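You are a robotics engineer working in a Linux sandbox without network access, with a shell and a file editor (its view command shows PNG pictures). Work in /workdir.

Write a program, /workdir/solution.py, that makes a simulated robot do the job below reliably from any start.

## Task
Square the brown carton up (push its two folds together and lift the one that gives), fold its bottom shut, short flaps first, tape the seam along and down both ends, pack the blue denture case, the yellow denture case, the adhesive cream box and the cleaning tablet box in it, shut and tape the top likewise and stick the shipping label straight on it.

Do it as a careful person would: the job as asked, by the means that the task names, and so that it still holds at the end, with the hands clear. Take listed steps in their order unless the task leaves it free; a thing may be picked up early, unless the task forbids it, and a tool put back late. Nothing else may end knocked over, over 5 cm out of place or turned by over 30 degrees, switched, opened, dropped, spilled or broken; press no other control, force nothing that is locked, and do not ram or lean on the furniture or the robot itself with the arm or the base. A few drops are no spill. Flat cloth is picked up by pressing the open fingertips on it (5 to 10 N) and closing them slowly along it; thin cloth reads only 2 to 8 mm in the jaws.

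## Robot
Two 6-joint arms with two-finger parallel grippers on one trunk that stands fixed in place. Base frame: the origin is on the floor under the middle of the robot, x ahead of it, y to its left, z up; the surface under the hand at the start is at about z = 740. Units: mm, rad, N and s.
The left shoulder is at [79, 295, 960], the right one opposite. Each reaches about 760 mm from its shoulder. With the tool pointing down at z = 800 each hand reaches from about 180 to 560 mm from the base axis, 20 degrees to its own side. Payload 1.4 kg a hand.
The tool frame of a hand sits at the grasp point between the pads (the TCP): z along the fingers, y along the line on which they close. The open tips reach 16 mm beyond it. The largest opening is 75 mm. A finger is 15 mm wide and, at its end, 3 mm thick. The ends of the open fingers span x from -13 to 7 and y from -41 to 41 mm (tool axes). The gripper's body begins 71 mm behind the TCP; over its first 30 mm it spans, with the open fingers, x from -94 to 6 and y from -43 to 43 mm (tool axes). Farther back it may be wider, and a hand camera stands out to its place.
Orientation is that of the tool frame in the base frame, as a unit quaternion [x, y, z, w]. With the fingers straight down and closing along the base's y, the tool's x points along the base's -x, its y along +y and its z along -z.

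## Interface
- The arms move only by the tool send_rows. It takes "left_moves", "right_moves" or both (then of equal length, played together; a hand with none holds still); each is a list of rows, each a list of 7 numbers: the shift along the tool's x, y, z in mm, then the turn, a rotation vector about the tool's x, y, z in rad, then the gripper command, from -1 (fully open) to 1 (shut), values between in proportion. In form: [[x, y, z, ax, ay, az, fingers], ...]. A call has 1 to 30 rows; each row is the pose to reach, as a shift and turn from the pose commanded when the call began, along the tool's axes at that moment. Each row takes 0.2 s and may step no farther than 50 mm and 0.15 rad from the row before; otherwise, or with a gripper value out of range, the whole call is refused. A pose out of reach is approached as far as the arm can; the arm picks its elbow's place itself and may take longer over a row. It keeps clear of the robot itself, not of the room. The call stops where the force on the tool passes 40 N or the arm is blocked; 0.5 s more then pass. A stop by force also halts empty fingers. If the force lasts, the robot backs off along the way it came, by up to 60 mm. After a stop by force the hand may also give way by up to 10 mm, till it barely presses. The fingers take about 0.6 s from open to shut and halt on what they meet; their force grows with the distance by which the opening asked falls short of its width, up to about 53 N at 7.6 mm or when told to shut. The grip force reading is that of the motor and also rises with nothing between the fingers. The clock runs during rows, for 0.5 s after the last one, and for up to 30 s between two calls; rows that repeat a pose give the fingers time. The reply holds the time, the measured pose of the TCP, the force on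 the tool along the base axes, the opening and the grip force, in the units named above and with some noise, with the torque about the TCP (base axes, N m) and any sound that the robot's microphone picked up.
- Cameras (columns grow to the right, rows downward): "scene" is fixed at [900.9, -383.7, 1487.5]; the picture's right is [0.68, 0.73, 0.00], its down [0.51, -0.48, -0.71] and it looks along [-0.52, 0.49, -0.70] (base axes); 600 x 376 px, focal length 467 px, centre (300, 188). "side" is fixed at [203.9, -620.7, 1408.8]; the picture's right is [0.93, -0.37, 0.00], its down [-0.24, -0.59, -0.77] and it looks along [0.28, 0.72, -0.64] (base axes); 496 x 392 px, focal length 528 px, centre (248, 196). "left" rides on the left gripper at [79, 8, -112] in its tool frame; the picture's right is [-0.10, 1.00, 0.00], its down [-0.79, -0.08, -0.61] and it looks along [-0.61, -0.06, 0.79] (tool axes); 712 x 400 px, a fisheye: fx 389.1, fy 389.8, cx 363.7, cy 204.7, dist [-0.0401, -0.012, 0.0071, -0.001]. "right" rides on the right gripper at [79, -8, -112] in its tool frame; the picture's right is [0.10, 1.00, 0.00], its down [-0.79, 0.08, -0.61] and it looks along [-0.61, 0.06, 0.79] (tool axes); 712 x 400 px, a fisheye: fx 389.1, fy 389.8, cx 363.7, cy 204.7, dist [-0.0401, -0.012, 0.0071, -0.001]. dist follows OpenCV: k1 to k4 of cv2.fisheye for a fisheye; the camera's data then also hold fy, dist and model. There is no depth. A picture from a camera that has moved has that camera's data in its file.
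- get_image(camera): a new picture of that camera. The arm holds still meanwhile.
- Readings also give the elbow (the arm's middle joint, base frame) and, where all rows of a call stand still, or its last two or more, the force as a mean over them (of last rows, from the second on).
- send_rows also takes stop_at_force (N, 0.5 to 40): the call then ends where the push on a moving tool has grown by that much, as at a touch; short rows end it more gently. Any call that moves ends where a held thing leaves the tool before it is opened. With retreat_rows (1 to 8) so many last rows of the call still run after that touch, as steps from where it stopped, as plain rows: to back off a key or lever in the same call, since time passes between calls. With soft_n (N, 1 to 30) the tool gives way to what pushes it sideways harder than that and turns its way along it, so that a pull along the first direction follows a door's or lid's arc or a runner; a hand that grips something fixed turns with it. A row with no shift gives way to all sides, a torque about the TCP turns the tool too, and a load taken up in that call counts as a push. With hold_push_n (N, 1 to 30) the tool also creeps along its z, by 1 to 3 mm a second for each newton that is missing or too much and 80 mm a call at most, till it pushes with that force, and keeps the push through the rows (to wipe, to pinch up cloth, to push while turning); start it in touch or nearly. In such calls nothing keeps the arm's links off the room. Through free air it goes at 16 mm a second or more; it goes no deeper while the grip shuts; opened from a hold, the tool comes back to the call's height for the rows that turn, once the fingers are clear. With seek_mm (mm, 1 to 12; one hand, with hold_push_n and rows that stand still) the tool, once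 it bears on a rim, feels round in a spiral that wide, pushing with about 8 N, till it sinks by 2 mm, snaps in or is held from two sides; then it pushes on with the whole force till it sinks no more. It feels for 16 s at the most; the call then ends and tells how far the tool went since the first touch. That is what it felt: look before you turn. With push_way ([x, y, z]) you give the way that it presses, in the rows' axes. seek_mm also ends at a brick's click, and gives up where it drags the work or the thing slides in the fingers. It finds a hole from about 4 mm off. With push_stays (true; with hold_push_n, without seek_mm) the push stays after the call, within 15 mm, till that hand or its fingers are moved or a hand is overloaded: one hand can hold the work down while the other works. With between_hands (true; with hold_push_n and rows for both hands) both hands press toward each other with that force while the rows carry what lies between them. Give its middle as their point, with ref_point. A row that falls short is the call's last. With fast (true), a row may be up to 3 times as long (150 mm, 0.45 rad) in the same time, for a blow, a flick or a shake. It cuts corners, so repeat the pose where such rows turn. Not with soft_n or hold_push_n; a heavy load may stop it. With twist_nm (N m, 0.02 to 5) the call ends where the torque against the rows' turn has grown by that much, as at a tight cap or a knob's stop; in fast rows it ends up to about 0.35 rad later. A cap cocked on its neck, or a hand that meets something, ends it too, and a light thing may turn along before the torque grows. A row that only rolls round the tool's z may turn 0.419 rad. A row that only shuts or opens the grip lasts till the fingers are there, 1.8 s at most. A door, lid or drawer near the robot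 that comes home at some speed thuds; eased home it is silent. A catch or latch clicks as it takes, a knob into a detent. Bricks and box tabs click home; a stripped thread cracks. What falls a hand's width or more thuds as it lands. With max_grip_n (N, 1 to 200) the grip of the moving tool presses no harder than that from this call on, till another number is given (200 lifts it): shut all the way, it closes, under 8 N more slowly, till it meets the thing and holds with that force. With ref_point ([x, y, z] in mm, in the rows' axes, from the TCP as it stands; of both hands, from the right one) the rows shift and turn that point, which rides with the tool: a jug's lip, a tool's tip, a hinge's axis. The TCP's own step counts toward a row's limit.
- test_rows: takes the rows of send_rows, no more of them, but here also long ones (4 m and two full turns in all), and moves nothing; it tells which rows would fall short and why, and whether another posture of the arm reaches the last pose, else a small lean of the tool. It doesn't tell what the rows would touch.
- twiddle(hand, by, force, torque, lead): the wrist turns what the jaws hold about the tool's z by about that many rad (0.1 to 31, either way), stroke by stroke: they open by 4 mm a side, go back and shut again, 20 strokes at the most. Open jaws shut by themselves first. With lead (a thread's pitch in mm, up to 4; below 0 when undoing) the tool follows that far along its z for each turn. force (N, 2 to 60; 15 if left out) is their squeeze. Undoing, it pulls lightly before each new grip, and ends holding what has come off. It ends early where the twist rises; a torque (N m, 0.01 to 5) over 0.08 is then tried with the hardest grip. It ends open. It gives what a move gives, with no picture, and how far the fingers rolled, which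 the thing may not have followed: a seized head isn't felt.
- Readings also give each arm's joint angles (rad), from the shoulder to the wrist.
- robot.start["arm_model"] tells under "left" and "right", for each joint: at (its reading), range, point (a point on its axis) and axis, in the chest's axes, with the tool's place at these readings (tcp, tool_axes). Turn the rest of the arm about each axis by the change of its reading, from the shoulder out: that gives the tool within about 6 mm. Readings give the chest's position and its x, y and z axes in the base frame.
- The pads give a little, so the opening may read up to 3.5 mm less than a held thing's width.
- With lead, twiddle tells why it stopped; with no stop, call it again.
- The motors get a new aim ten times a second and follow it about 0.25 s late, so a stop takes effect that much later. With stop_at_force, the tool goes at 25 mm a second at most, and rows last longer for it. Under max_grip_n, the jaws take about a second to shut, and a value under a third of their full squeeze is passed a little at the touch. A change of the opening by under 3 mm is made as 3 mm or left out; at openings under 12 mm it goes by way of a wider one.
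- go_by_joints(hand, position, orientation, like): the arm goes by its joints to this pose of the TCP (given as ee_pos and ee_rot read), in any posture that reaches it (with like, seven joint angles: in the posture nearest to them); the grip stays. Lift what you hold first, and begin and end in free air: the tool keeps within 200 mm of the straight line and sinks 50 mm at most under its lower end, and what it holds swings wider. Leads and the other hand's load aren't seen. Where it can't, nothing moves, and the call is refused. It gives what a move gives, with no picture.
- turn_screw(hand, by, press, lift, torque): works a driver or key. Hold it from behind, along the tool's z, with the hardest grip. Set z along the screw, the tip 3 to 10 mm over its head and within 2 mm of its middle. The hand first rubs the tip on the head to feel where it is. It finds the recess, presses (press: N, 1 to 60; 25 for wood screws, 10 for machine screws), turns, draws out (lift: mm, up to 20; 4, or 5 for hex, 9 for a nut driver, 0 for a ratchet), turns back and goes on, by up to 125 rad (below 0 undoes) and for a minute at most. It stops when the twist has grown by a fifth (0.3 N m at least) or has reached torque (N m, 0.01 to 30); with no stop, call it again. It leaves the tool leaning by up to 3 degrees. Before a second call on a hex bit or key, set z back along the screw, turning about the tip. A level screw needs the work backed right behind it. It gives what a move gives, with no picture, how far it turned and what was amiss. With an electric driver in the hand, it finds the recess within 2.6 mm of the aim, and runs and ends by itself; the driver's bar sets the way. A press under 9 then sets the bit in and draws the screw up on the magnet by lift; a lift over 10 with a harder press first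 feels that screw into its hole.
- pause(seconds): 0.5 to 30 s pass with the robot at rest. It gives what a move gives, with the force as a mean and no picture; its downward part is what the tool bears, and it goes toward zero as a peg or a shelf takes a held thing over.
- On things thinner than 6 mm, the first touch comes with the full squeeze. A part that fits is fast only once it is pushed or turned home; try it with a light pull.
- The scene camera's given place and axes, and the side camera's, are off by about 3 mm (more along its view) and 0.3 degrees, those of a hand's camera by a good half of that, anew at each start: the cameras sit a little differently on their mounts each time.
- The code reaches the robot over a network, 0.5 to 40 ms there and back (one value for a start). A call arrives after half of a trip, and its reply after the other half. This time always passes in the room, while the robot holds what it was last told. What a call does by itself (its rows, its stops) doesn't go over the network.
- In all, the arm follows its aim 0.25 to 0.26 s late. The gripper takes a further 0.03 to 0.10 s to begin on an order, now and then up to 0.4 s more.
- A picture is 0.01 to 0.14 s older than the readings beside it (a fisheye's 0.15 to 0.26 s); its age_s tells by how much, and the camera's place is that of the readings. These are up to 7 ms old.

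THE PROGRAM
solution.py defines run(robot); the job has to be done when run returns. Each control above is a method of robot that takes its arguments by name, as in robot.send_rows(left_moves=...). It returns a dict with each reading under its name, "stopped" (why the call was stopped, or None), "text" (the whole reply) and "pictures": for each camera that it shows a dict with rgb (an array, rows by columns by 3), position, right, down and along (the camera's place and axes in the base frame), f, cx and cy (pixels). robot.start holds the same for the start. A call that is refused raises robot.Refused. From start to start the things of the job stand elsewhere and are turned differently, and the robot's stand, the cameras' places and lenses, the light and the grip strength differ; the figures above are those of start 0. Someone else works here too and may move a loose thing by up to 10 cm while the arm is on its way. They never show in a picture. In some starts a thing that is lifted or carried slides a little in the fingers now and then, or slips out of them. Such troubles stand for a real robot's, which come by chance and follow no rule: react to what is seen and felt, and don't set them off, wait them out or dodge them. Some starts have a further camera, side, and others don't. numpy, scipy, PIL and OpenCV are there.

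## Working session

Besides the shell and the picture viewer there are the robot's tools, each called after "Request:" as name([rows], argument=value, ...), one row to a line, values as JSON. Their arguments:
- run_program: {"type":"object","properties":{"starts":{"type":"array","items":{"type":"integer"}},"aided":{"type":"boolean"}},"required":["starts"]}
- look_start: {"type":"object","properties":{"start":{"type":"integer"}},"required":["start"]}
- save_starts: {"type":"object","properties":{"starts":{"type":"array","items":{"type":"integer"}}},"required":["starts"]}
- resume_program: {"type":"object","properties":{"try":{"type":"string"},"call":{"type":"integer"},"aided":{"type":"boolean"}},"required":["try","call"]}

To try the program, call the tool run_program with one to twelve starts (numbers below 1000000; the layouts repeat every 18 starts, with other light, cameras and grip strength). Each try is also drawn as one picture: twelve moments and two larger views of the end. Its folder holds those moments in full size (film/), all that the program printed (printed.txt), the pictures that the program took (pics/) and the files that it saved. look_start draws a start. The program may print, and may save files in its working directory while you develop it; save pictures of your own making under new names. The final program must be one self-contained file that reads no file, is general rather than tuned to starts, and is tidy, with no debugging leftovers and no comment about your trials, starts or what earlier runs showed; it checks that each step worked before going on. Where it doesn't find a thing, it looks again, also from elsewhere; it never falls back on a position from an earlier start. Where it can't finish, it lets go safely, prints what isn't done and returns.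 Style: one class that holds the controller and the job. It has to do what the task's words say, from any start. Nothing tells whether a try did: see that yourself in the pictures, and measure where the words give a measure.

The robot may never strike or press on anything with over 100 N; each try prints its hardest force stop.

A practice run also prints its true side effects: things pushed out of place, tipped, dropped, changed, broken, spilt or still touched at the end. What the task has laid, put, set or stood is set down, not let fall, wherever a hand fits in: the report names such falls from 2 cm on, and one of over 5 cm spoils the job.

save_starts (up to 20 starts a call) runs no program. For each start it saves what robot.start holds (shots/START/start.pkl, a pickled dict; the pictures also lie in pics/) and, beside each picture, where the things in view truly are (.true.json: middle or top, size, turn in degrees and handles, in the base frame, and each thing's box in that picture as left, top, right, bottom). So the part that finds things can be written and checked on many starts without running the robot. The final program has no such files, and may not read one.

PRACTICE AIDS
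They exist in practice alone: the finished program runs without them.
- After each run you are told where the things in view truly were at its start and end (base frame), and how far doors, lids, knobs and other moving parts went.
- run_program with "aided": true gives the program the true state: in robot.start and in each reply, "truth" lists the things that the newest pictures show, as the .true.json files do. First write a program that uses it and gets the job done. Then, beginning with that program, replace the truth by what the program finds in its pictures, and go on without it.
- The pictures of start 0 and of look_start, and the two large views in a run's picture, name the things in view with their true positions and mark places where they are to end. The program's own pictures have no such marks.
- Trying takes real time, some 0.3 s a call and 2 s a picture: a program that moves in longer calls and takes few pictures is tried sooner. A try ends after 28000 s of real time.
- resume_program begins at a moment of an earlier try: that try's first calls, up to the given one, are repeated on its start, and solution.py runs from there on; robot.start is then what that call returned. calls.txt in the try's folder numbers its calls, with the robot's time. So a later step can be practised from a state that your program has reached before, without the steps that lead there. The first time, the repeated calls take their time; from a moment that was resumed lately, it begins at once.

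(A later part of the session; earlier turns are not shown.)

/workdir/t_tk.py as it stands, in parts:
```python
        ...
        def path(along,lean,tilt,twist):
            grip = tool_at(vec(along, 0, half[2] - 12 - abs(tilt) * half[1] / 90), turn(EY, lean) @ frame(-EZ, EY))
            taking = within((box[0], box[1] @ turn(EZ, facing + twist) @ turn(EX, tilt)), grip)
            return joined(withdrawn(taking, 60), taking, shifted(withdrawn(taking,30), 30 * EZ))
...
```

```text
truly, at the start (base frame, mm): blue denture case middle [660.0, 177.0, 758.0], turned 103.0 degrees; brown carton inside top [397.0, 88.0, 813.0], turned -77.0 degrees; yellow denture case middle [657.0, -69.0, 758.0], turned -80.0 degrees; adhesive cream box middle [512.0, -220.0, 752.0], turned -176.0 degrees; cleaning tablet box middle [394.0, -278.0, 757.0], turned -178.0 degrees; shipping label middle [666.0, -229.0, 815.0], turned -113.0 degrees; brown carton left bottom flap middle [355.0, 103.0, 748.0], turned to 0.0 degrees (shut 90.0, open 0.0); brown carton front bottom flap middle [357.0, 78.0, 742.0], turned to 0.0 degrees (shut 90.0, open 0.0); brown carton back bottom flap middle [388.0, -58.0, 751.0], turned to 0.0 degrees (shut 90.0, open 0.0); brown carton right bottom flap middle [398.0, -82.0, 744.0], turned to -0.0 degrees (shut 90.0, open 0.0); brown carton left wall middle [432.0, 122.0, 748.0], turned to 2.0 degrees (shut 90.0, open 0.0); brown carton back wall middle [470.0, -39.0, 751.0], turned to 178.0 degrees (shut 90.0, open 0.0); brown carton right wall middle [476.0, -64.0, 744.0], turned to 2.0 degrees (shut 90.0, open 0.0); brown carton left top flap middle [510.0, 140.0, 748.0], turned to 0.0 degrees (shut 90.0, open 0.0); brown carton front top flap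 middle [520.0, 116.0, 742.0], turned to 0.0 degrees (shut 90.0, open 0.0); brown carton right top flap middle [554.0, -45.0, 744.0], turned to -0.0 degrees (shut 90.0, open 0.0)
truly, at the end (base frame, mm): brown carton middle [415.0, 69.0, 790.0], turned 19.0 degrees; shipping label middle [438.0, 1.0, 840.0], turned -71.0 degrees; brown carton front top flap middle [426.0, 36.0, 838.0], turned to 90.2 degrees (shut 90.0, open 0.0); brown carton right top flap middle [496.0, 21.0, 834.0], turned to 89.9 degrees (shut 90.0, open 0.0); brown carton left top flap middle [380.0, -18.0, 834.0], turned to 89.9 degrees (shut 90.0, open 0.0); brown carton back top flap middle [450.0, -33.0, 838.0], turned to 90.2 degrees (shut 90.0, open 0.0); red tape gun middle [517.0, 324.0, 769.0], turned 2.0 degrees; brown carton right wall middle [530.0, 33.0, 790.0], turned to 89.9 degrees (shut 90.0, open 0.0); brown carton left wall middle [346.0, -30.0, 790.0], turned to 89.9 degrees (shut 90.0, open 0.0); brown carton back wall middle [461.0, -67.0, 790.0], turned to 90.1 degrees (shut 90.0, open 0.0); door lever middle [148.0, 471.0, 1021.0], turned to -0.0 degrees (shut 0.0, open 40.0); carton leaflet middle [820.0, 106.0, 873.0], turned -92.0 degrees
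truly, parts that move: brown carton left bottom flap turns from 90 (shut) to 0 (open) degrees: 0 at the start, 0 to 124.7 on the way, 89.7 at the end; brown carton front bottom flap turns from 90 (shut) to 0 (open) degrees: 0 at the start, -41.5 to 90.4 on the way, 90.1 at the end; brown carton back bottom flap turns from 90 (shut) to 0 (open) degrees: 0 at the start, -40.6 to 90.1 on the way, 90 at the end; brown carton right bottom flap turns from 90 (shut) to 0 (open) degrees: -0 at the start, -0 to 128.2 on the way, 89.7 at the end; brown carton left wall turns from 90 (shut) to 0 (open) degrees: 2 at the start, 2 to 135 on the way, 89.9 at the end; brown carton back wall turns from 90 (shut) to 0 (open) degrees: 178 at the start, 45 to 178 on the way, 90.1 at the end; brown carton right wall turns from 90 (shut) to 0 (open) degrees: 2 at the start, 2 to 135 on the way, 89.9 at the end; brown carton left top flap turns from 90 (shut) to 0 (open) degrees: 0 at the start, 0 to 121.7 on the way, 89.9 at the end

start 422: the program ran to its end; ended at 1438 s after 1071 calls; force stops 0; side effects: none; picture: runs/119_start422/film.png
truly, at the start (base frame, mm): blue denture case middle [607.0, 265.0, 758.0], turned -104.0 degrees; brown carton inside top [358.0, 228.0, 813.0], turned -87.0 degrees; yellow denture case middle [599.0, 162.0, 758.0], turned -87.0 degrees; adhesive cream box middle [420.0, -134.0, 752.0], turned -11.0 degrees; cleaning tablet box middle [599.0, 31.0, 757.0], turned -82.0 degrees; shipping label middle [543.0, -112.0, 815.0], turned -110.0 degrees; brown carton left wall middle [399.0, 255.0, 748.0], turned to 2.0 degrees (shut 90.0, open 0.0); brown carton left bottom flap middle [319.0, 252.0, 748.0], turned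 to 0.0 degrees (shut 90.0, open 0.0); brown carton front bottom flap middle [316.0, 226.0, 742.0], turned to 0.0 degrees (shut 90.0, open 0.0); brown carton left top flap middle [479.0, 259.0, 748.0], turned to 0.0 degrees (shut 90.0, open 0.0); brown carton front top flap middle [484.0, 234.0, 742.0], turned to 0.0 degrees (shut 90.0, open 0.0); brown carton back wall middle [407.0, 90.0, 751.0], turned to 178.0 degrees (shut 90.0, open 0.0); brown carton back bottom flap middle [323.0, 87.0, 751.0], turned to 0.0 degrees (shut 90.0, open 0.0); brown carton right wall middle [408.0, 65.0, 744.0], turned to 2.0 degrees (shut 90.0, open 0.0); brown carton back top flap middle [490.0, 94.0, 751.0], turned to 0.0 degrees (shut 90.0, open 0.0); brown carton right bottom flap middle [328.0, 62.0, 744.0], turned to -0.0 degrees (shut 90.0, open 0.0)
truly, at the end (base frame, mm): brown carton middle [386.0, 131.0, 790.0], turned 24.0 degrees; shipping label middle [423.0, 63.0, 840.0], turned -67.0 degrees; red tape gun middle [467.0, 460.0, 769.0], turned -6.0 degrees; brown carton front top flap middle [401.0, 99.0, 838.0], turned to 90.3 degrees (shut 90.0, open 0.0); brown carton right top flap middle [473.0, 90.0, 834.0], turned to 89.9 degrees (shut 90.0, open 0.0); brown carton left top flap middle [360.0, 42.0, 834.0], turned to 89.9 degrees (shut 90.0, open 0.0); brown carton right wall middle [505.0, 105.0, 790.0], turned to 88.6 degrees (shut 90.0, open 0.0); brown carton back top flap middle [432.0, 34.0, 838.0], turned to 90.2 degrees (shut 90.0, open 0.0); brown carton left wall middle [328.0, 27.0, 790.0], turned to 88.6 degrees (shut 90.0, open 0.0); brown carton back wall middle [447.0, 1.0, 790.0], turned to 91.4 degrees (shut 90.0, open 0.0); door lever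 middle [81.0, 620.0, 1021.0], turned to -0.0 degrees (shut 0.0, open 40.0); carton leaflet middle [767.0, 278.0, 873.0], turned -93.0 degrees
truly, parts that move: brown carton left wall turns from 90 (shut) to 0 (open) degrees: 2 at the start, 2 to 135 on the way, 88.6 at the end; brown carton left bottom flap turns from 90 (shut) to 0 (open) degrees: 0 at the start, 0 to 123.1 on the way, 89.7 at the end; brown carton front bottom flap turns from 90 (shut) to 0 (open) degrees: 0 at the start, -41.1 to 90.3 on the way, 89.9 at the end; brown carton left top flap turns from 90 (shut) to 0 (open) degrees: 0 at the start, -1.9 to 110.9 on the way, 89.9 at the end; brown carton front top flap turns from 90 (shut) to 0 (open) degrees: 0 at the start, -40.5 to 90.3 on the way, 90.3 at the end; brown carton back wall turns from 90 (shut) to 0 (open) degrees: 178 at the start, 45 to 178 on the way, 91.4 at the end; brown carton back bottom flap turns from 90 (shut) to 0 (open) degrees: 0 at the start, -40.1 to 90 on the way, 90 at the end; brown carton right wall turns from 90 (shut) to 0 (open) degrees: 2 at the start, 2 to 135 on the way, 88.6 at the end

start 423: the program ran to its end; ended at 1637 s after 1142 calls; force stops 0; side effects: none; picture: runs/119_start423/film.png
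truly, at the start (base frame, mm): blue denture case middle [650.0, 214.0, 758.0], turned 112.0 degrees; brown carton inside top [440.0, 152.0, 813.0], turned -89.0 degrees; yellow denture case middle [664.0, 67.0, 758.0], turned -92.0 degrees; adhesive cream box middle [473.0, -258.0, 752.0], turned 24.0 degrees; cleaning tablet box middle [667.0, -18.0, 757.0], turned -179.0 degrees; shipping label middle [604.0, -194.0, 815.0], turned -89.0 degrees; brown carton left bottom flap middle [402.0, 177.0, 748.0], turned to 0.0 degrees (shut 90.0, open 0.0); brown carton front bottom flap middle [398.0, 151.0, 742.0], turned to 0.0 degrees (shut 90.0, open 0.0); brown carton left wall middle [481.0, 178.0, 748.0], turned to 2.0 degrees (shut 90.0, open 0.0); brown carton back bottom flap middle [401.0, 12.0, 751.0], turned to 0.0 degrees (shut 90.0, open 0.0); brown carton left top flap middle [561.0, 180.0, 748.0], turned to 0.0 degrees (shut 90.0, open 0.0); red tape gun middle [521.0, 366.0, 769.0], turned 6.0 degrees; brown carton right bottom flap middle [405.0, -13.0, 744.0], turned to -0.0 degrees (shut 90.0, open 0.0); brown carton front top flap middle [566.0, 155.0, 742.0], turned to 0.0 degrees (shut 90.0, open 0.0); brown carton back wall middle [485.0, 13.0, 751.0], turned to 178.0 degrees (shut 90.0, open 0.0); door lever middle [118.0, 503.0, 1021.0], turned to -0.0 degrees (shut 0.0, open 40.0)
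truly, at the end (base frame, mm): brown carton middle [418.0, 103.0, 790.0], turned 17.0 degrees; shipping label middle [437.0, 32.0, 840.0], turned -73.0 degrees; brown carton front top flap middle [428.0, 69.0, 838.0], turned to 90.2 degrees (shut 90.0, open 0.0); red tape gun middle [520.0, 368.0, 769.0], turned 7.0 degrees; brown carton left top flap middle [381.0, 16.0, 834.0], turned to 90.0 degrees (shut 90.0, open 0.0); brown carton right top flap middle [498.0, 52.0, 834.0], turned to 90.0 degrees (shut 90.0, open 0.0); brown carton back top flap middle [450.0, 0.0, 838.0], turned to 90.3 degrees (shut 90.0, open 0.0); brown carton left wall middle [347.0, 5.0, 790.0], turned to 89.8 degrees (shut 90.0, open 0.0); brown carton right wall middle [532.0, 63.0, 790.0], turned to 89.8 degrees (shut 90.0, open 0.0); brown carton back wall middle [461.0, -34.0, 790.0], turned to 90.2 degrees (shut 90.0, open 0.0); door lever middle [118.0, 503.0, 1021.0], turned to -0.0 degrees (shut 0.0, open 40.0); carton leaflet middle [811.0, 160.0, 873.0], turned -89.0 degrees
truly, parts that move: brown carton left bottom flap turns from 90 (shut) to 0 (open) degrees: 0 at the start, 0 to 123.6 on the way, 89.7 at the end; brown carton front bottom flap turns from 90 (shut) to 0 (open) degrees: 0 at the start, -40.9 to 90.3 on the way, 90 at the end; brown carton left wall turns from 90 (shut) to 0 (open) degrees: 2 at the start, 2 to 135 on the way, 89.8 at the end; brown carton back bottom flap turns from 90 (shut) to 0 (open) degrees: 0 at the start, -40.4 to 90.1 on the way, 90 at the end; brown carton left top flap turns from 90 (shut) to 0 (open) degrees: 0 at the start, 0 to 120 on the way, 90 at the end; brown carton right bottom flap turns from 90 (shut) to 0 (open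) degrees: -0 at the start, -0 to 127.6 on the way, 89.7 at the end; brown carton front top flap turns from 90 (shut) to 0 (open) degrees: 0 at the start, -39.9 to 90.3 on the way, 90.2 at the end; brown carton back wall turns from 90 (shut) to 0 (open) degrees: 178 at the start, 45 to 178 on the way, 90.2 at the end
```

```bash
cd /workdir && cmp solution.py src/final_119.py && echo same && wc solution.py && ls -d runs/119_* && for d in runs/119_*; do echo "== $d"; wc -c $d/printed.txt; wc -l $d/calls.txt; grep -ciE "left the tool|thud|snap|crack" $d/calls.txt; done; ls runs/119_start408 runs/119_start408/film | head -40
```

```text
same
  2308  14401 119197 solution.py
runs/119_start408
runs/119_start409
runs/119_start410
runs/119_start411
runs/119_start412
runs/119_start413
runs/119_start415
runs/119_start417
runs/119_start418
runs/119_start421
runs/119_start422
runs/119_start423
== runs/119_start408
0 runs/119_start408/printed.txt
1030 runs/119_start408/calls.txt
0
== runs/119_start409
0 runs/119_start409/printed.txt
1231 runs/119_start409/calls.txt
0
== runs/119_start410
0 runs/119_start410/printed.txt
1042 runs/119_start410/calls.txt
0
== runs/119_start411
0 runs/119_start411/printed.txt
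1061 runs/119_start411/calls.txt
0
== runs/119_start412
0 runs/119_start412/printed.txt
1161 runs/119_start412/calls.txt
0
== runs/119_start413
0 runs/119_start413/printed.txt
1067 runs/119_start413/calls.txt
0
== runs/119_start415
0 runs/119_start415/printed.txt
1128 runs/119_start415/calls.txt
0
== runs/119_start417
0 runs/119_start417/printed.txt
1115 runs/119_start417/calls.txt
0
== runs/119_start418
0 runs/119_start418/printed.txt
1169 runs/119_start418/calls.txt
0
== runs/119_start421
0 runs/119_start421/printed.txt
1107 runs/119_start421/calls.txt
0
== runs/119_start422
0 runs/119_start422/printed.txt
1071 runs/119_start422/calls.txt
0
== runs/119_start423
0 runs/119_start423/printed.txt
1142 runs/119_start423/calls.txt
0
runs/119_start408:
calls.txt
film
film.png
pics
printed.txt
solution.py

runs/119_start408/film:
00_0s.png
01_77s.png
02_165s.png
03_300s.png
04_502s.png
05_636s.png
06_749s.png
07_886s.png
08_1119s.png
09_1248s.png
10_1406s.png
11_1454s.png
```

```bash
cd /workdir && head -5 runs/119_start408/calls.txt | cut -c1-300; tail -3 runs/119_start408/calls.txt | cut -c1-300; python3 -c "
from PIL import Image
im=Image.open('runs/119_start408/film.png');print(im.size)
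im=Image.open('runs/119_start408/film/11_1454s.png');print(im.size)
"; ls runs/119_start408/pics | tail -8; cat runs/119_*/calls.txt | sed -E 's/[-0-9.]+//g' | cut -c1-120 | sort | uniq -c | sort -rn | head -30
```

```text
1 1.0 s pause
2 1.1 s get_image
3 1.1 s get_image
4 1.1 s get_image
5 5.6 s send_rows
1028 1453.7 s get_image
1029 1453.7 s get_image
1030 1453.7 s get_image
(1280, 1000)
(640, 400)
956_right.json
956_right.png
972_left.json
972_left.png
973_scene.json
973_scene.png
974_side.json
974_side.png
  10277   s send_rows
   2109   s get_image
    934   s pause
      4   s go_by_joints
```

View /workdir/runs/119_start408/film.png

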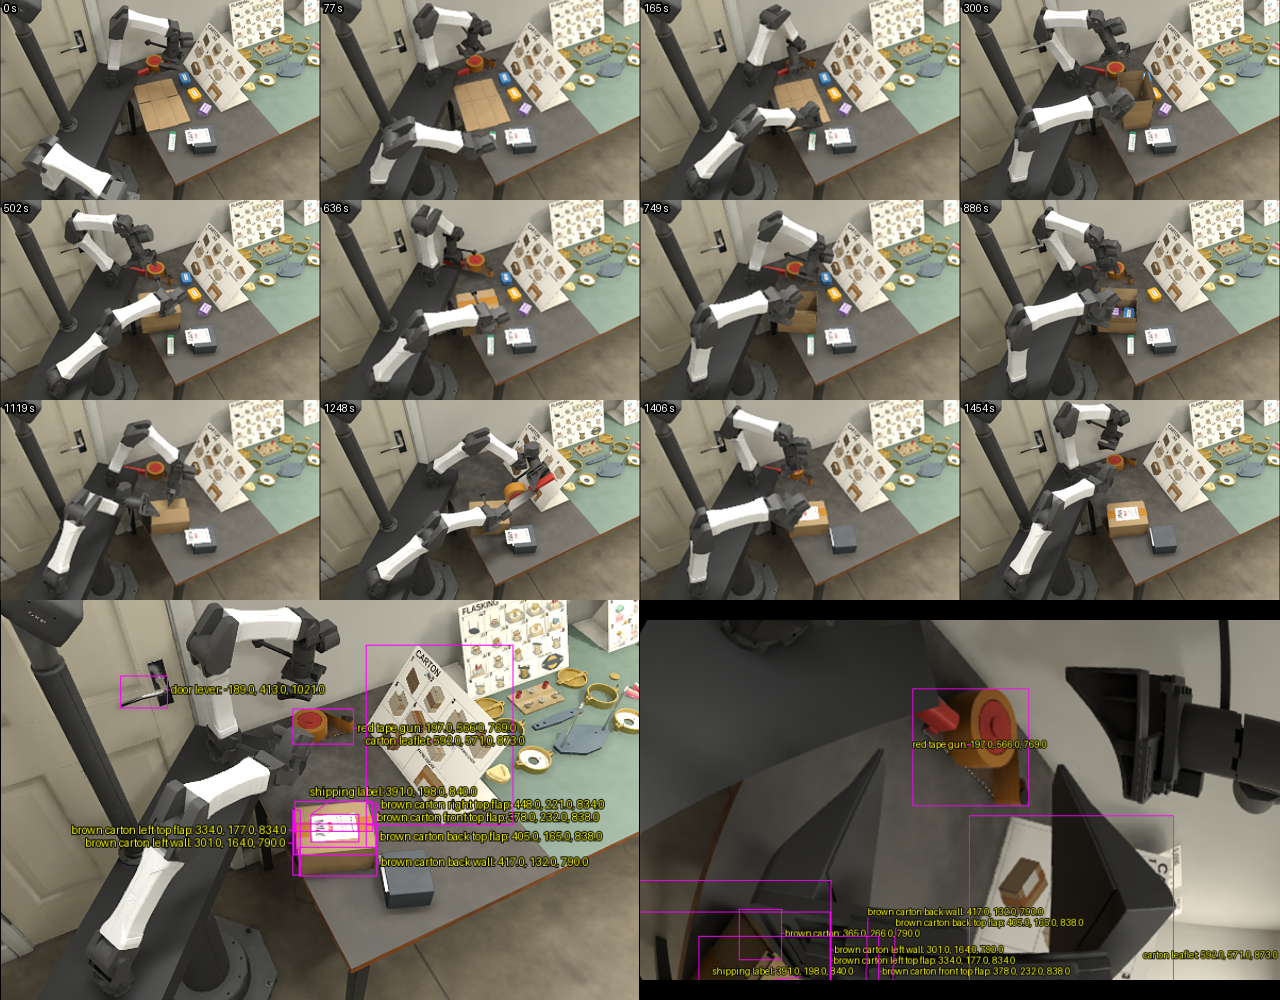

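```bash
cd /workdir && cat > /tmp/mont119.py <<'E'
import glob,os,re,json,numpy as np,cv2
from PIL import Image,ImageDraw
def last(d,cam):
    fs=glob.glob(f'{d}/pics/*_{cam}.png')
    if not fs: return None
    return max(fs,key=lambda f:int(os.path.basename(f).split('_')[0]))
tiles=[]
for d in sorted(glob.glob('runs/119_start*')):
    f=sorted(glob.glob(d+'/film/*.png'))[-1]
    im=Image.open(f).convert('RGB')
    c=im.crop((200,90,500,330)).resize((450,360),Image.LANCZOS)
    ImageDraw.Draw(c).text((4,4),d[-3:],fill=(255,255,0))
    tiles.append(c)
    print(d,last(d,'scene'),last(d,'side'),last(d,'left'),last(d,'right'))
M=Image.new('RGB',(1800,1080))
for i,t in enumerate(tiles): M.paste(t,((i%4)*450,(i//4)*360))
M.save('/tmp/m119.png')
E
python3 /tmp/mont119.py
```

```text
runs/119_start408 runs/119_start408/pics/1077_scene.png runs/119_start408/pics/1078_side.png runs/119_start408/pics/1075_left.png runs/119_start408/pics/1076_right.png
runs/119_start409 runs/119_start409/pics/1273_scene.png runs/119_start409/pics/1274_side.png runs/119_start409/pics/1271_left.png runs/119_start409/pics/1272_right.png
runs/119_start410 runs/119_start410/pics/1088_scene.png runs/119_start410/pics/1089_side.png runs/119_start410/pics/1086_left.png runs/119_start410/pics/1087_right.png
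runs/119_start411 runs/119_start411/pics/1108_scene.png runs/119_start411/pics/1109_side.png runs/119_start411/pics/1106_left.png runs/119_start411/pics/1107_right.png
runs/119_start412 runs/119_start412/pics/1207_scene.png runs/119_start412/pics/1208_side.png runs/119_start412/pics/1205_left.png runs/119_start412/pics/1206_right.png
runs/119_start413 runs/119_start413/pics/1115_scene.png runs/119_start413/pics/1116_side.png runs/119_start413/pics/1113_left.png runs/119_start413/pics/1114_right.png
runs/119_start415 runs/119_start415/pics/1175_scene.png runs/119_start415/pics/1176_side.png runs/119_start415/pics/1173_left.png runs/119_start415/pics/1174_right.png
runs/119_start417 runs/119_start417/pics/1160_scene.png runs/119_start417/pics/1161_side.png runs/119_start417/pics/1158_left.png runs/119_start417/pics/1159_right.png
runs/119_start418 runs/119_start418/pics/1213_scene.png runs/119_start418/pics/1214_side.png runs/119_start418/pics/1211_left.png runs/119_start418/pics/1212_right.png
runs/119_start421 runs/119_start421/pics/1153_scene.png runs/119_start421/pics/1154_side.png runs/119_start421/pics/1151_left.png runs/119_start421/pics/1152_right.png
runs/119_start422 runs/119_start422/pics/1118_scene.png runs/119_start422/pics/1119_side.png runs/119_start422/pics/1116_left.png runs/119_start422/pics/1117_right.png
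runs/119_start423 runs/119_start423/pics/1186_scene.png runs/119_start423/pics/1187_side.png runs/119_start423/pics/1184_left.png runs/119_start423/pics/1185_right.png
```

View /tmp/m119.png

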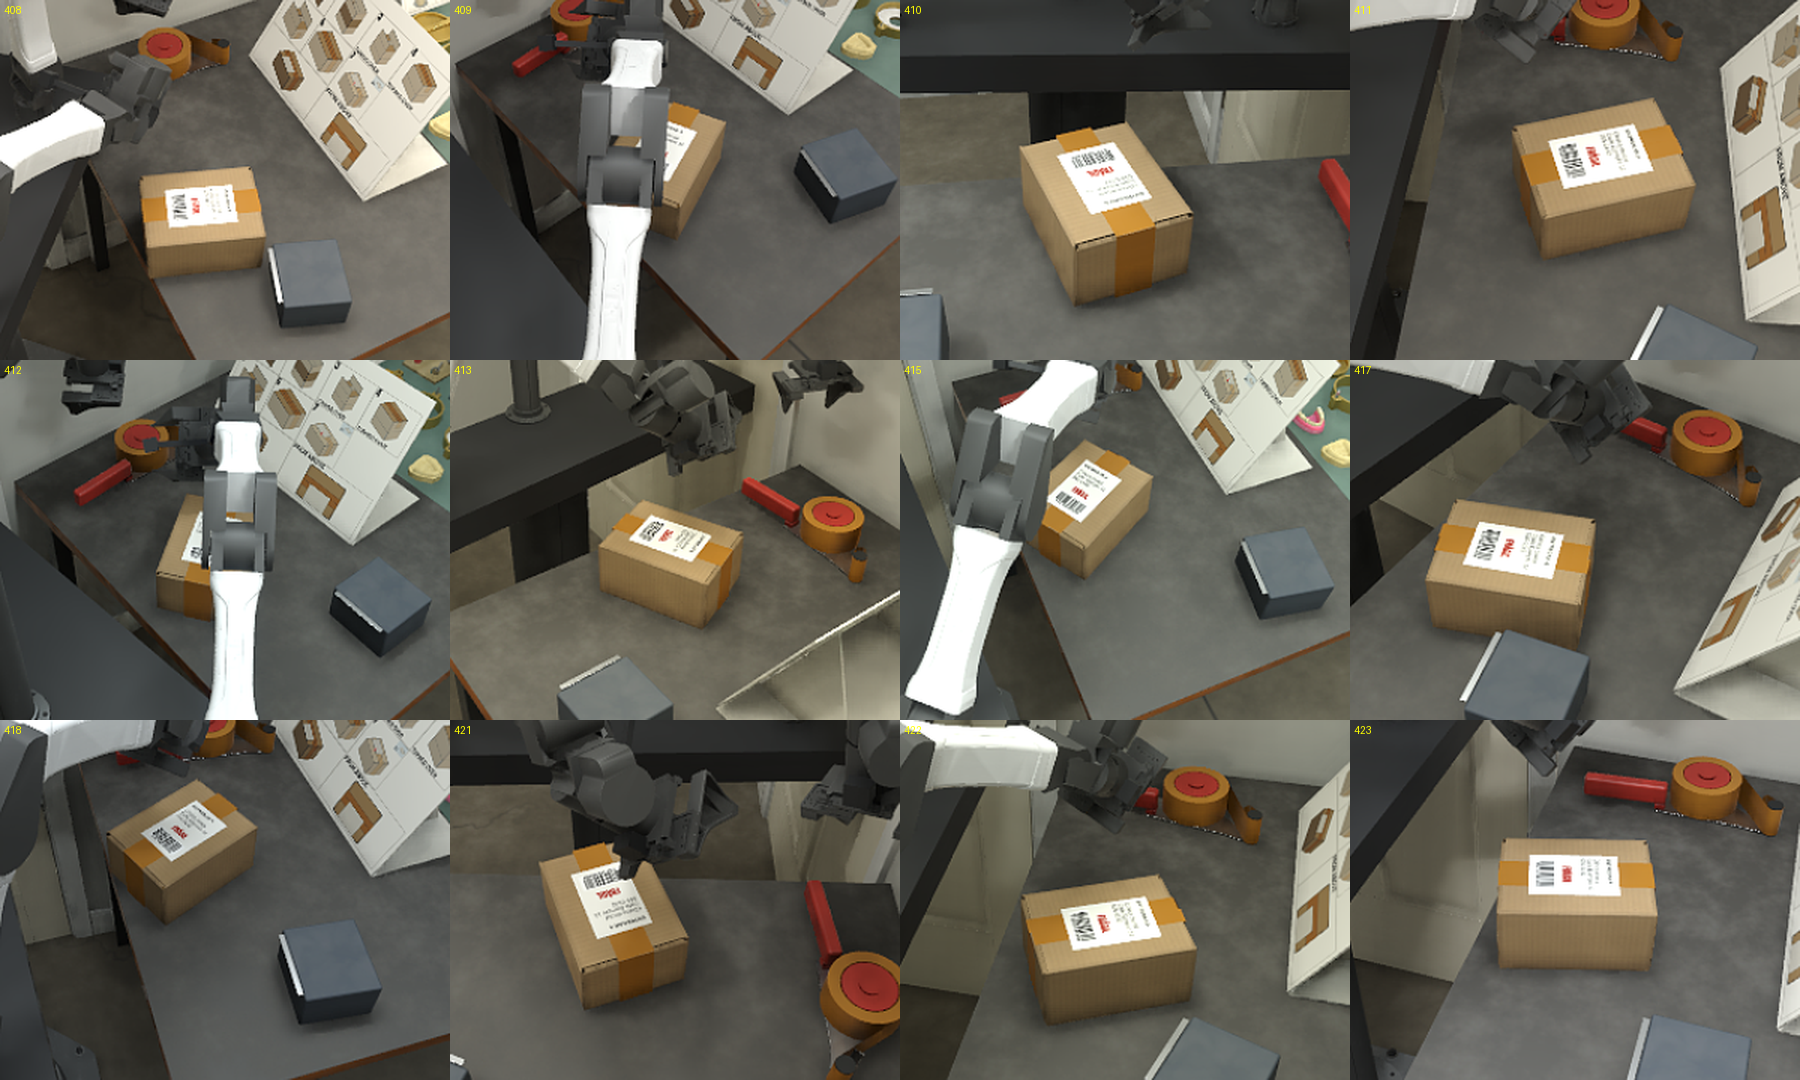

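```bash
cd /workdir && cat runs/119_start408/pics/1077_scene.json | head -c 600; echo; cat > /tmp/mont119b.py <<'E'
import glob,os,numpy as np,cv2
from PIL import Image,ImageDraw
def last(d,cam):
    fs=glob.glob(f'{d}/pics/*_{cam}.png')
    return max(fs,key=lambda f:int(os.path.basename(f).split('_')[0]))
for cam in ('scene','side'):
    tiles=[]
    for d in sorted(glob.glob('runs/119_start*')):
        im=Image.open(last(d,cam)).convert('RGB')
        w,h=im.size
        c=im.crop((w//2-125,h//2-100,w//2+125,h//2+100)).resize((450,360),Image.LANCZOS)
        ImageDraw.Draw(c).text((4,4),d[-3:],fill=(255,255,0))
        tiles.append(c)
    M=Image.new('RGB',(1800,1080))
    for i,t in enumerate(tiles): M.paste(t,((i%4)*450,(i//4)*360))
    M.save(f'/tmp/m119_{cam}.png')
E
python3 /tmp/mont119b.py
```

```text
{"position": [566.9, -579.9, 1968.7], "right": [0.9652, 0.2616, 0.0], "down": [0.206, -0.7603, -0.616], "along": [-0.1611, 0.5945, -0.7878], "f": 516.5, "cx": 300.0, "cy": 188.0, "age_s": 0.114}
```

View /tmp/m119_scene.png

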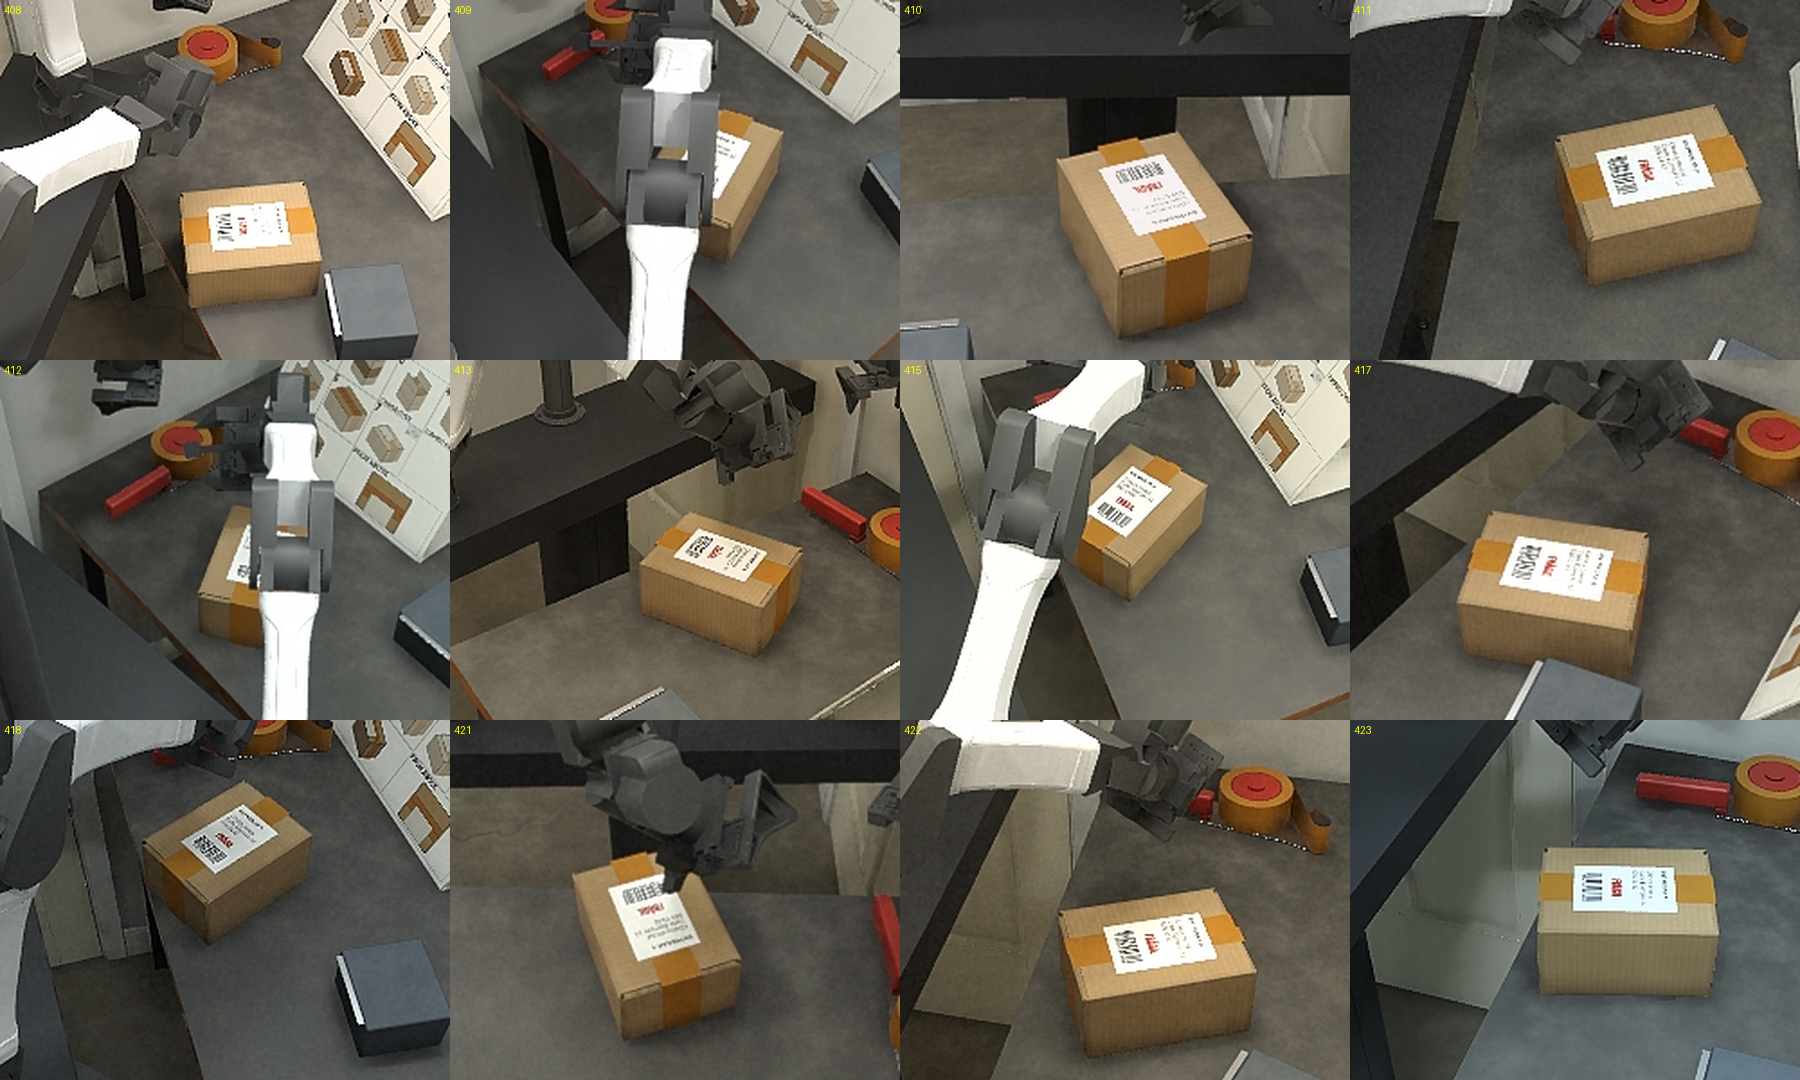

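View /tmp/m119_side.png

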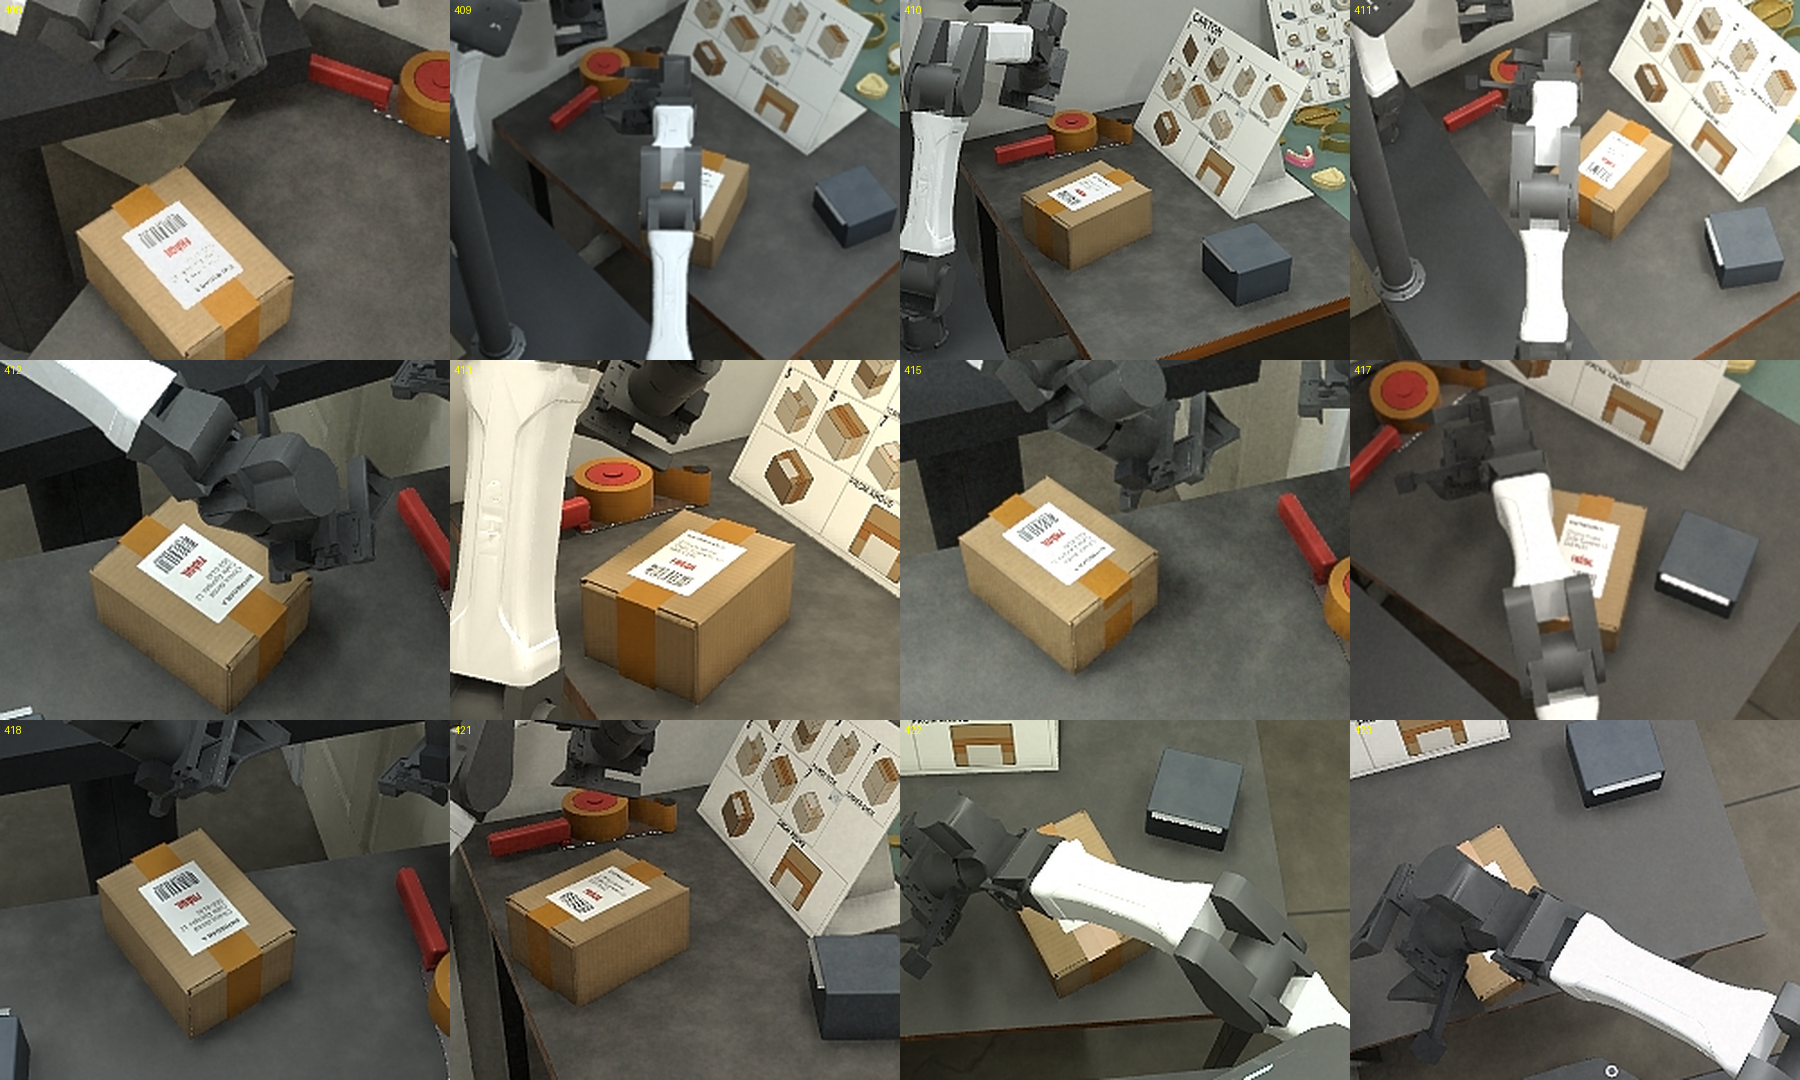

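```bash
cd /workdir && cat runs/119_start415/pics/1176_side.json; echo; python3 -c "
from PIL import Image
im=Image.open('runs/119_start415/pics/1176_side.png').convert('RGB');print(im.size)
im.crop((190,180,290,280)).resize((1000,1000),Image.LANCZOS).save('/tmp/z415.png')
"; grep -nE "^class |^def |print\(|open\(|truth" solution.py | head -20
```

```text
{"position": [1098.2, -117.2, 1581.0], "right": [0.3393, 0.9407, 0.0], "down": [0.6863, -0.2475, -0.6839], "along": [-0.6433, 0.232, -0.7296], "f": 476.3, "cx": 248.0, "cy": 196.0, "age_s": 0.083}
(496, 392)
44:def vec(*parts):
48:def size(v):
52:def unit(v):
56:def times(amount, v):
60:def sin(angle):
64:def cos(angle):
68:def heading(v):
72:def wrap(angle, period=360):
76:def turn(axis, angle):
81:def spin(v):
86:def spun(axes):
90:def back(axes):
94:def apply(axes, v):
98:def frame(z, y):
104:def leaning(x, y, roll):
109:def within(outer, inner):
114:def inverse(pose):
118:def shifted(pose, by):
122:def grown(box, by):
126:def withdrawn(pose, by):
```

View /tmp/z415.png

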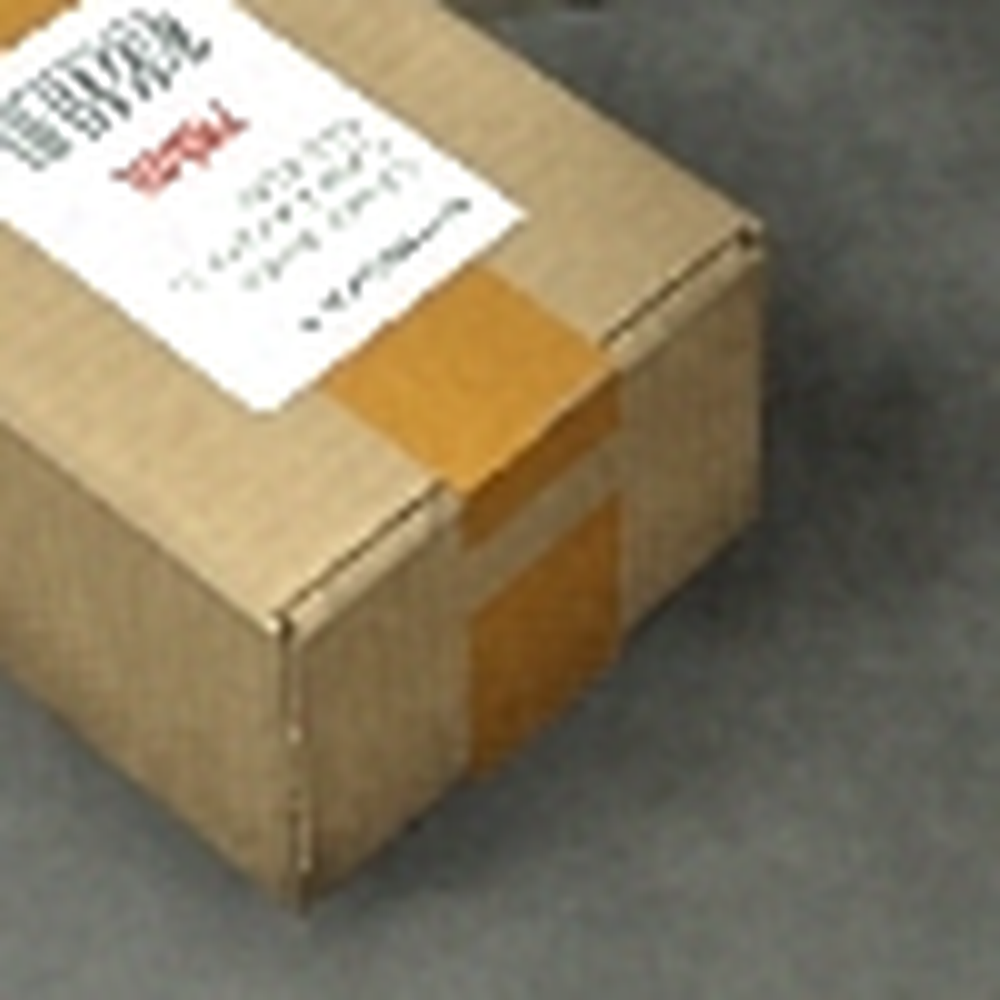

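View /workdir/runs/119_start409/film.png

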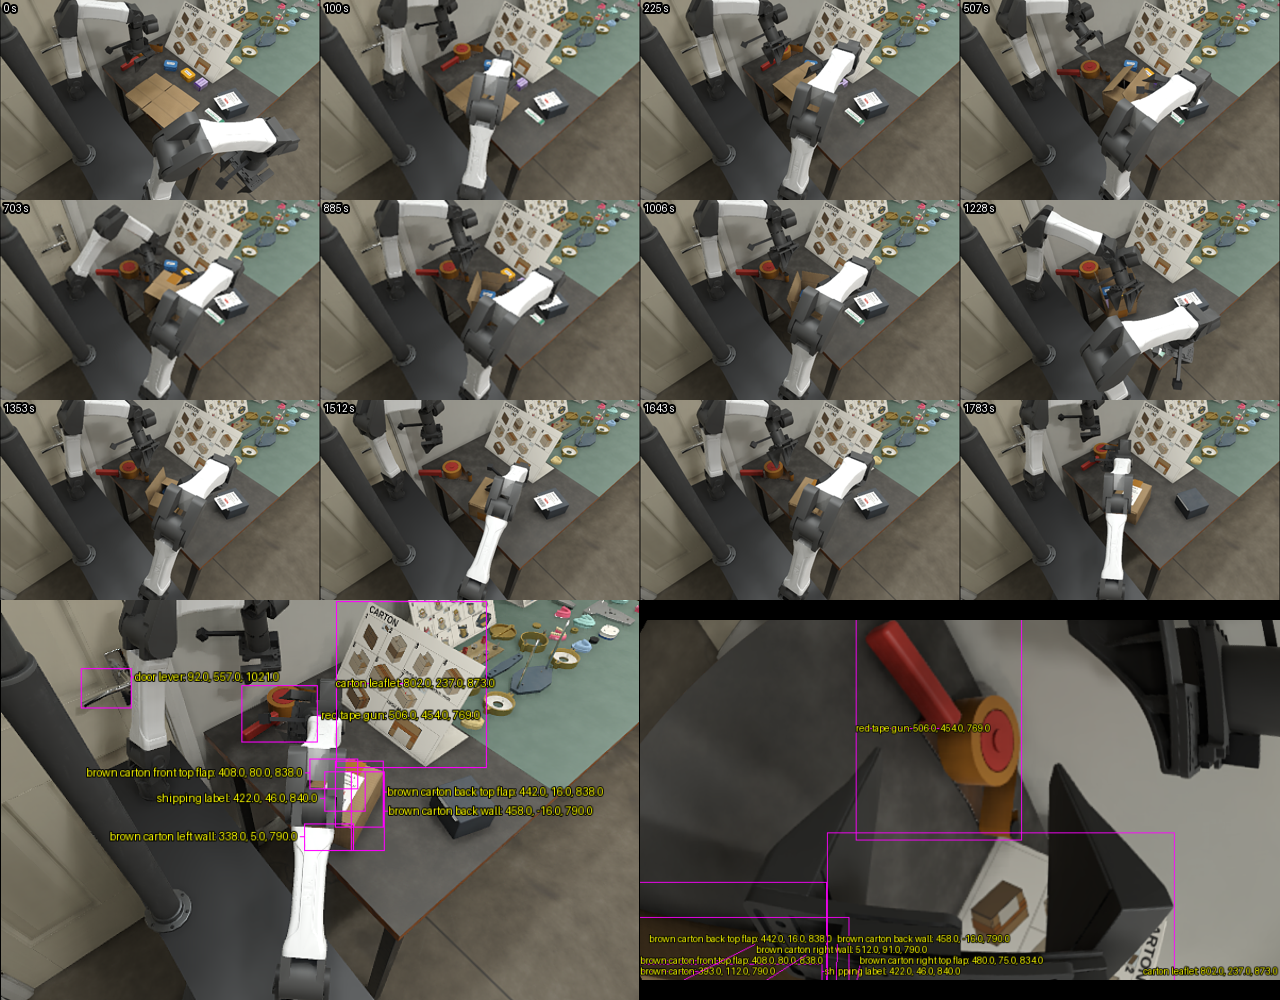

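```bash
cd /workdir; grep -nE "    def " solution.py | sed -n 1,200p | grep -iE "tape|strip|gun|seam|cut|tab|wipe|roll" ; grep -niE "leaflet" solution.py | head; ls *.md notes* 2>/dev/null; ls src | tail -20
```

```text
914:    def gaps(self, spheres, boxes, arms=(), table=TABLE):
1217:        def pose(roll, x, y, yaw):
1220:        def model(roll):
1371:        def on_table(hand, axes):
1563:        def pushing(hand, x, y, roll, dx, dy):
1594:    def roll_right_flap(self, target):
1648:        def pushing(along, x, y, roll, dx, dy):
1786:    def gun_reach(self, gun, *facings, roll=0):
1791:    def take_gun(self, facing, roll=0):
1815:    def check_gun_held(self):
1822:    def check_gun(self, views):
1842:    def right_gun(self):
1867:    def ready_gun(self):
1883:    def return_gun(self):
1920:    def tape(self):
1923:        def gun(*where):
1928:        def roll(part):
429:# What stands round the work, in the axes of the bench: the room's wall, its door's lever and the leaflet on its easel.
432:             "leaflet": within((vec(329, 75, 133), turn(EY, 35)), (vec(100, 0, 0), EYE, vec(108, 216, 168)))}
f_110
f_114
f_119
final_100.py
final_104.py
final_107.py
final_108.py
final_110.py
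final_114.py
final_119.py
flaps.py
fold.py
geo.py
gun.py
see.py
sq.py
square_hoist_old.py
t5.py
turn.py
turn_old2.py
```

```bash
cd /workdir && python3 -c "
from PIL import Image
a=Image.open('runs/119_start413/pics/1116_side.png').convert('RGB')
b=Image.open('runs/119_start421/pics/1154_side.png').convert('RGB')
M=Image.new('RGB',(1800,1000))
M.paste(a.crop((270,20,496,270)).resize((900,1000),Image.LANCZOS),(0,0))
M.paste(b.crop((240,20,430,230)).resize((900,1000),Image.LANCZOS),(900,0))
M.save('/tmp/leaf.png')"
```

```text
(no output)
```

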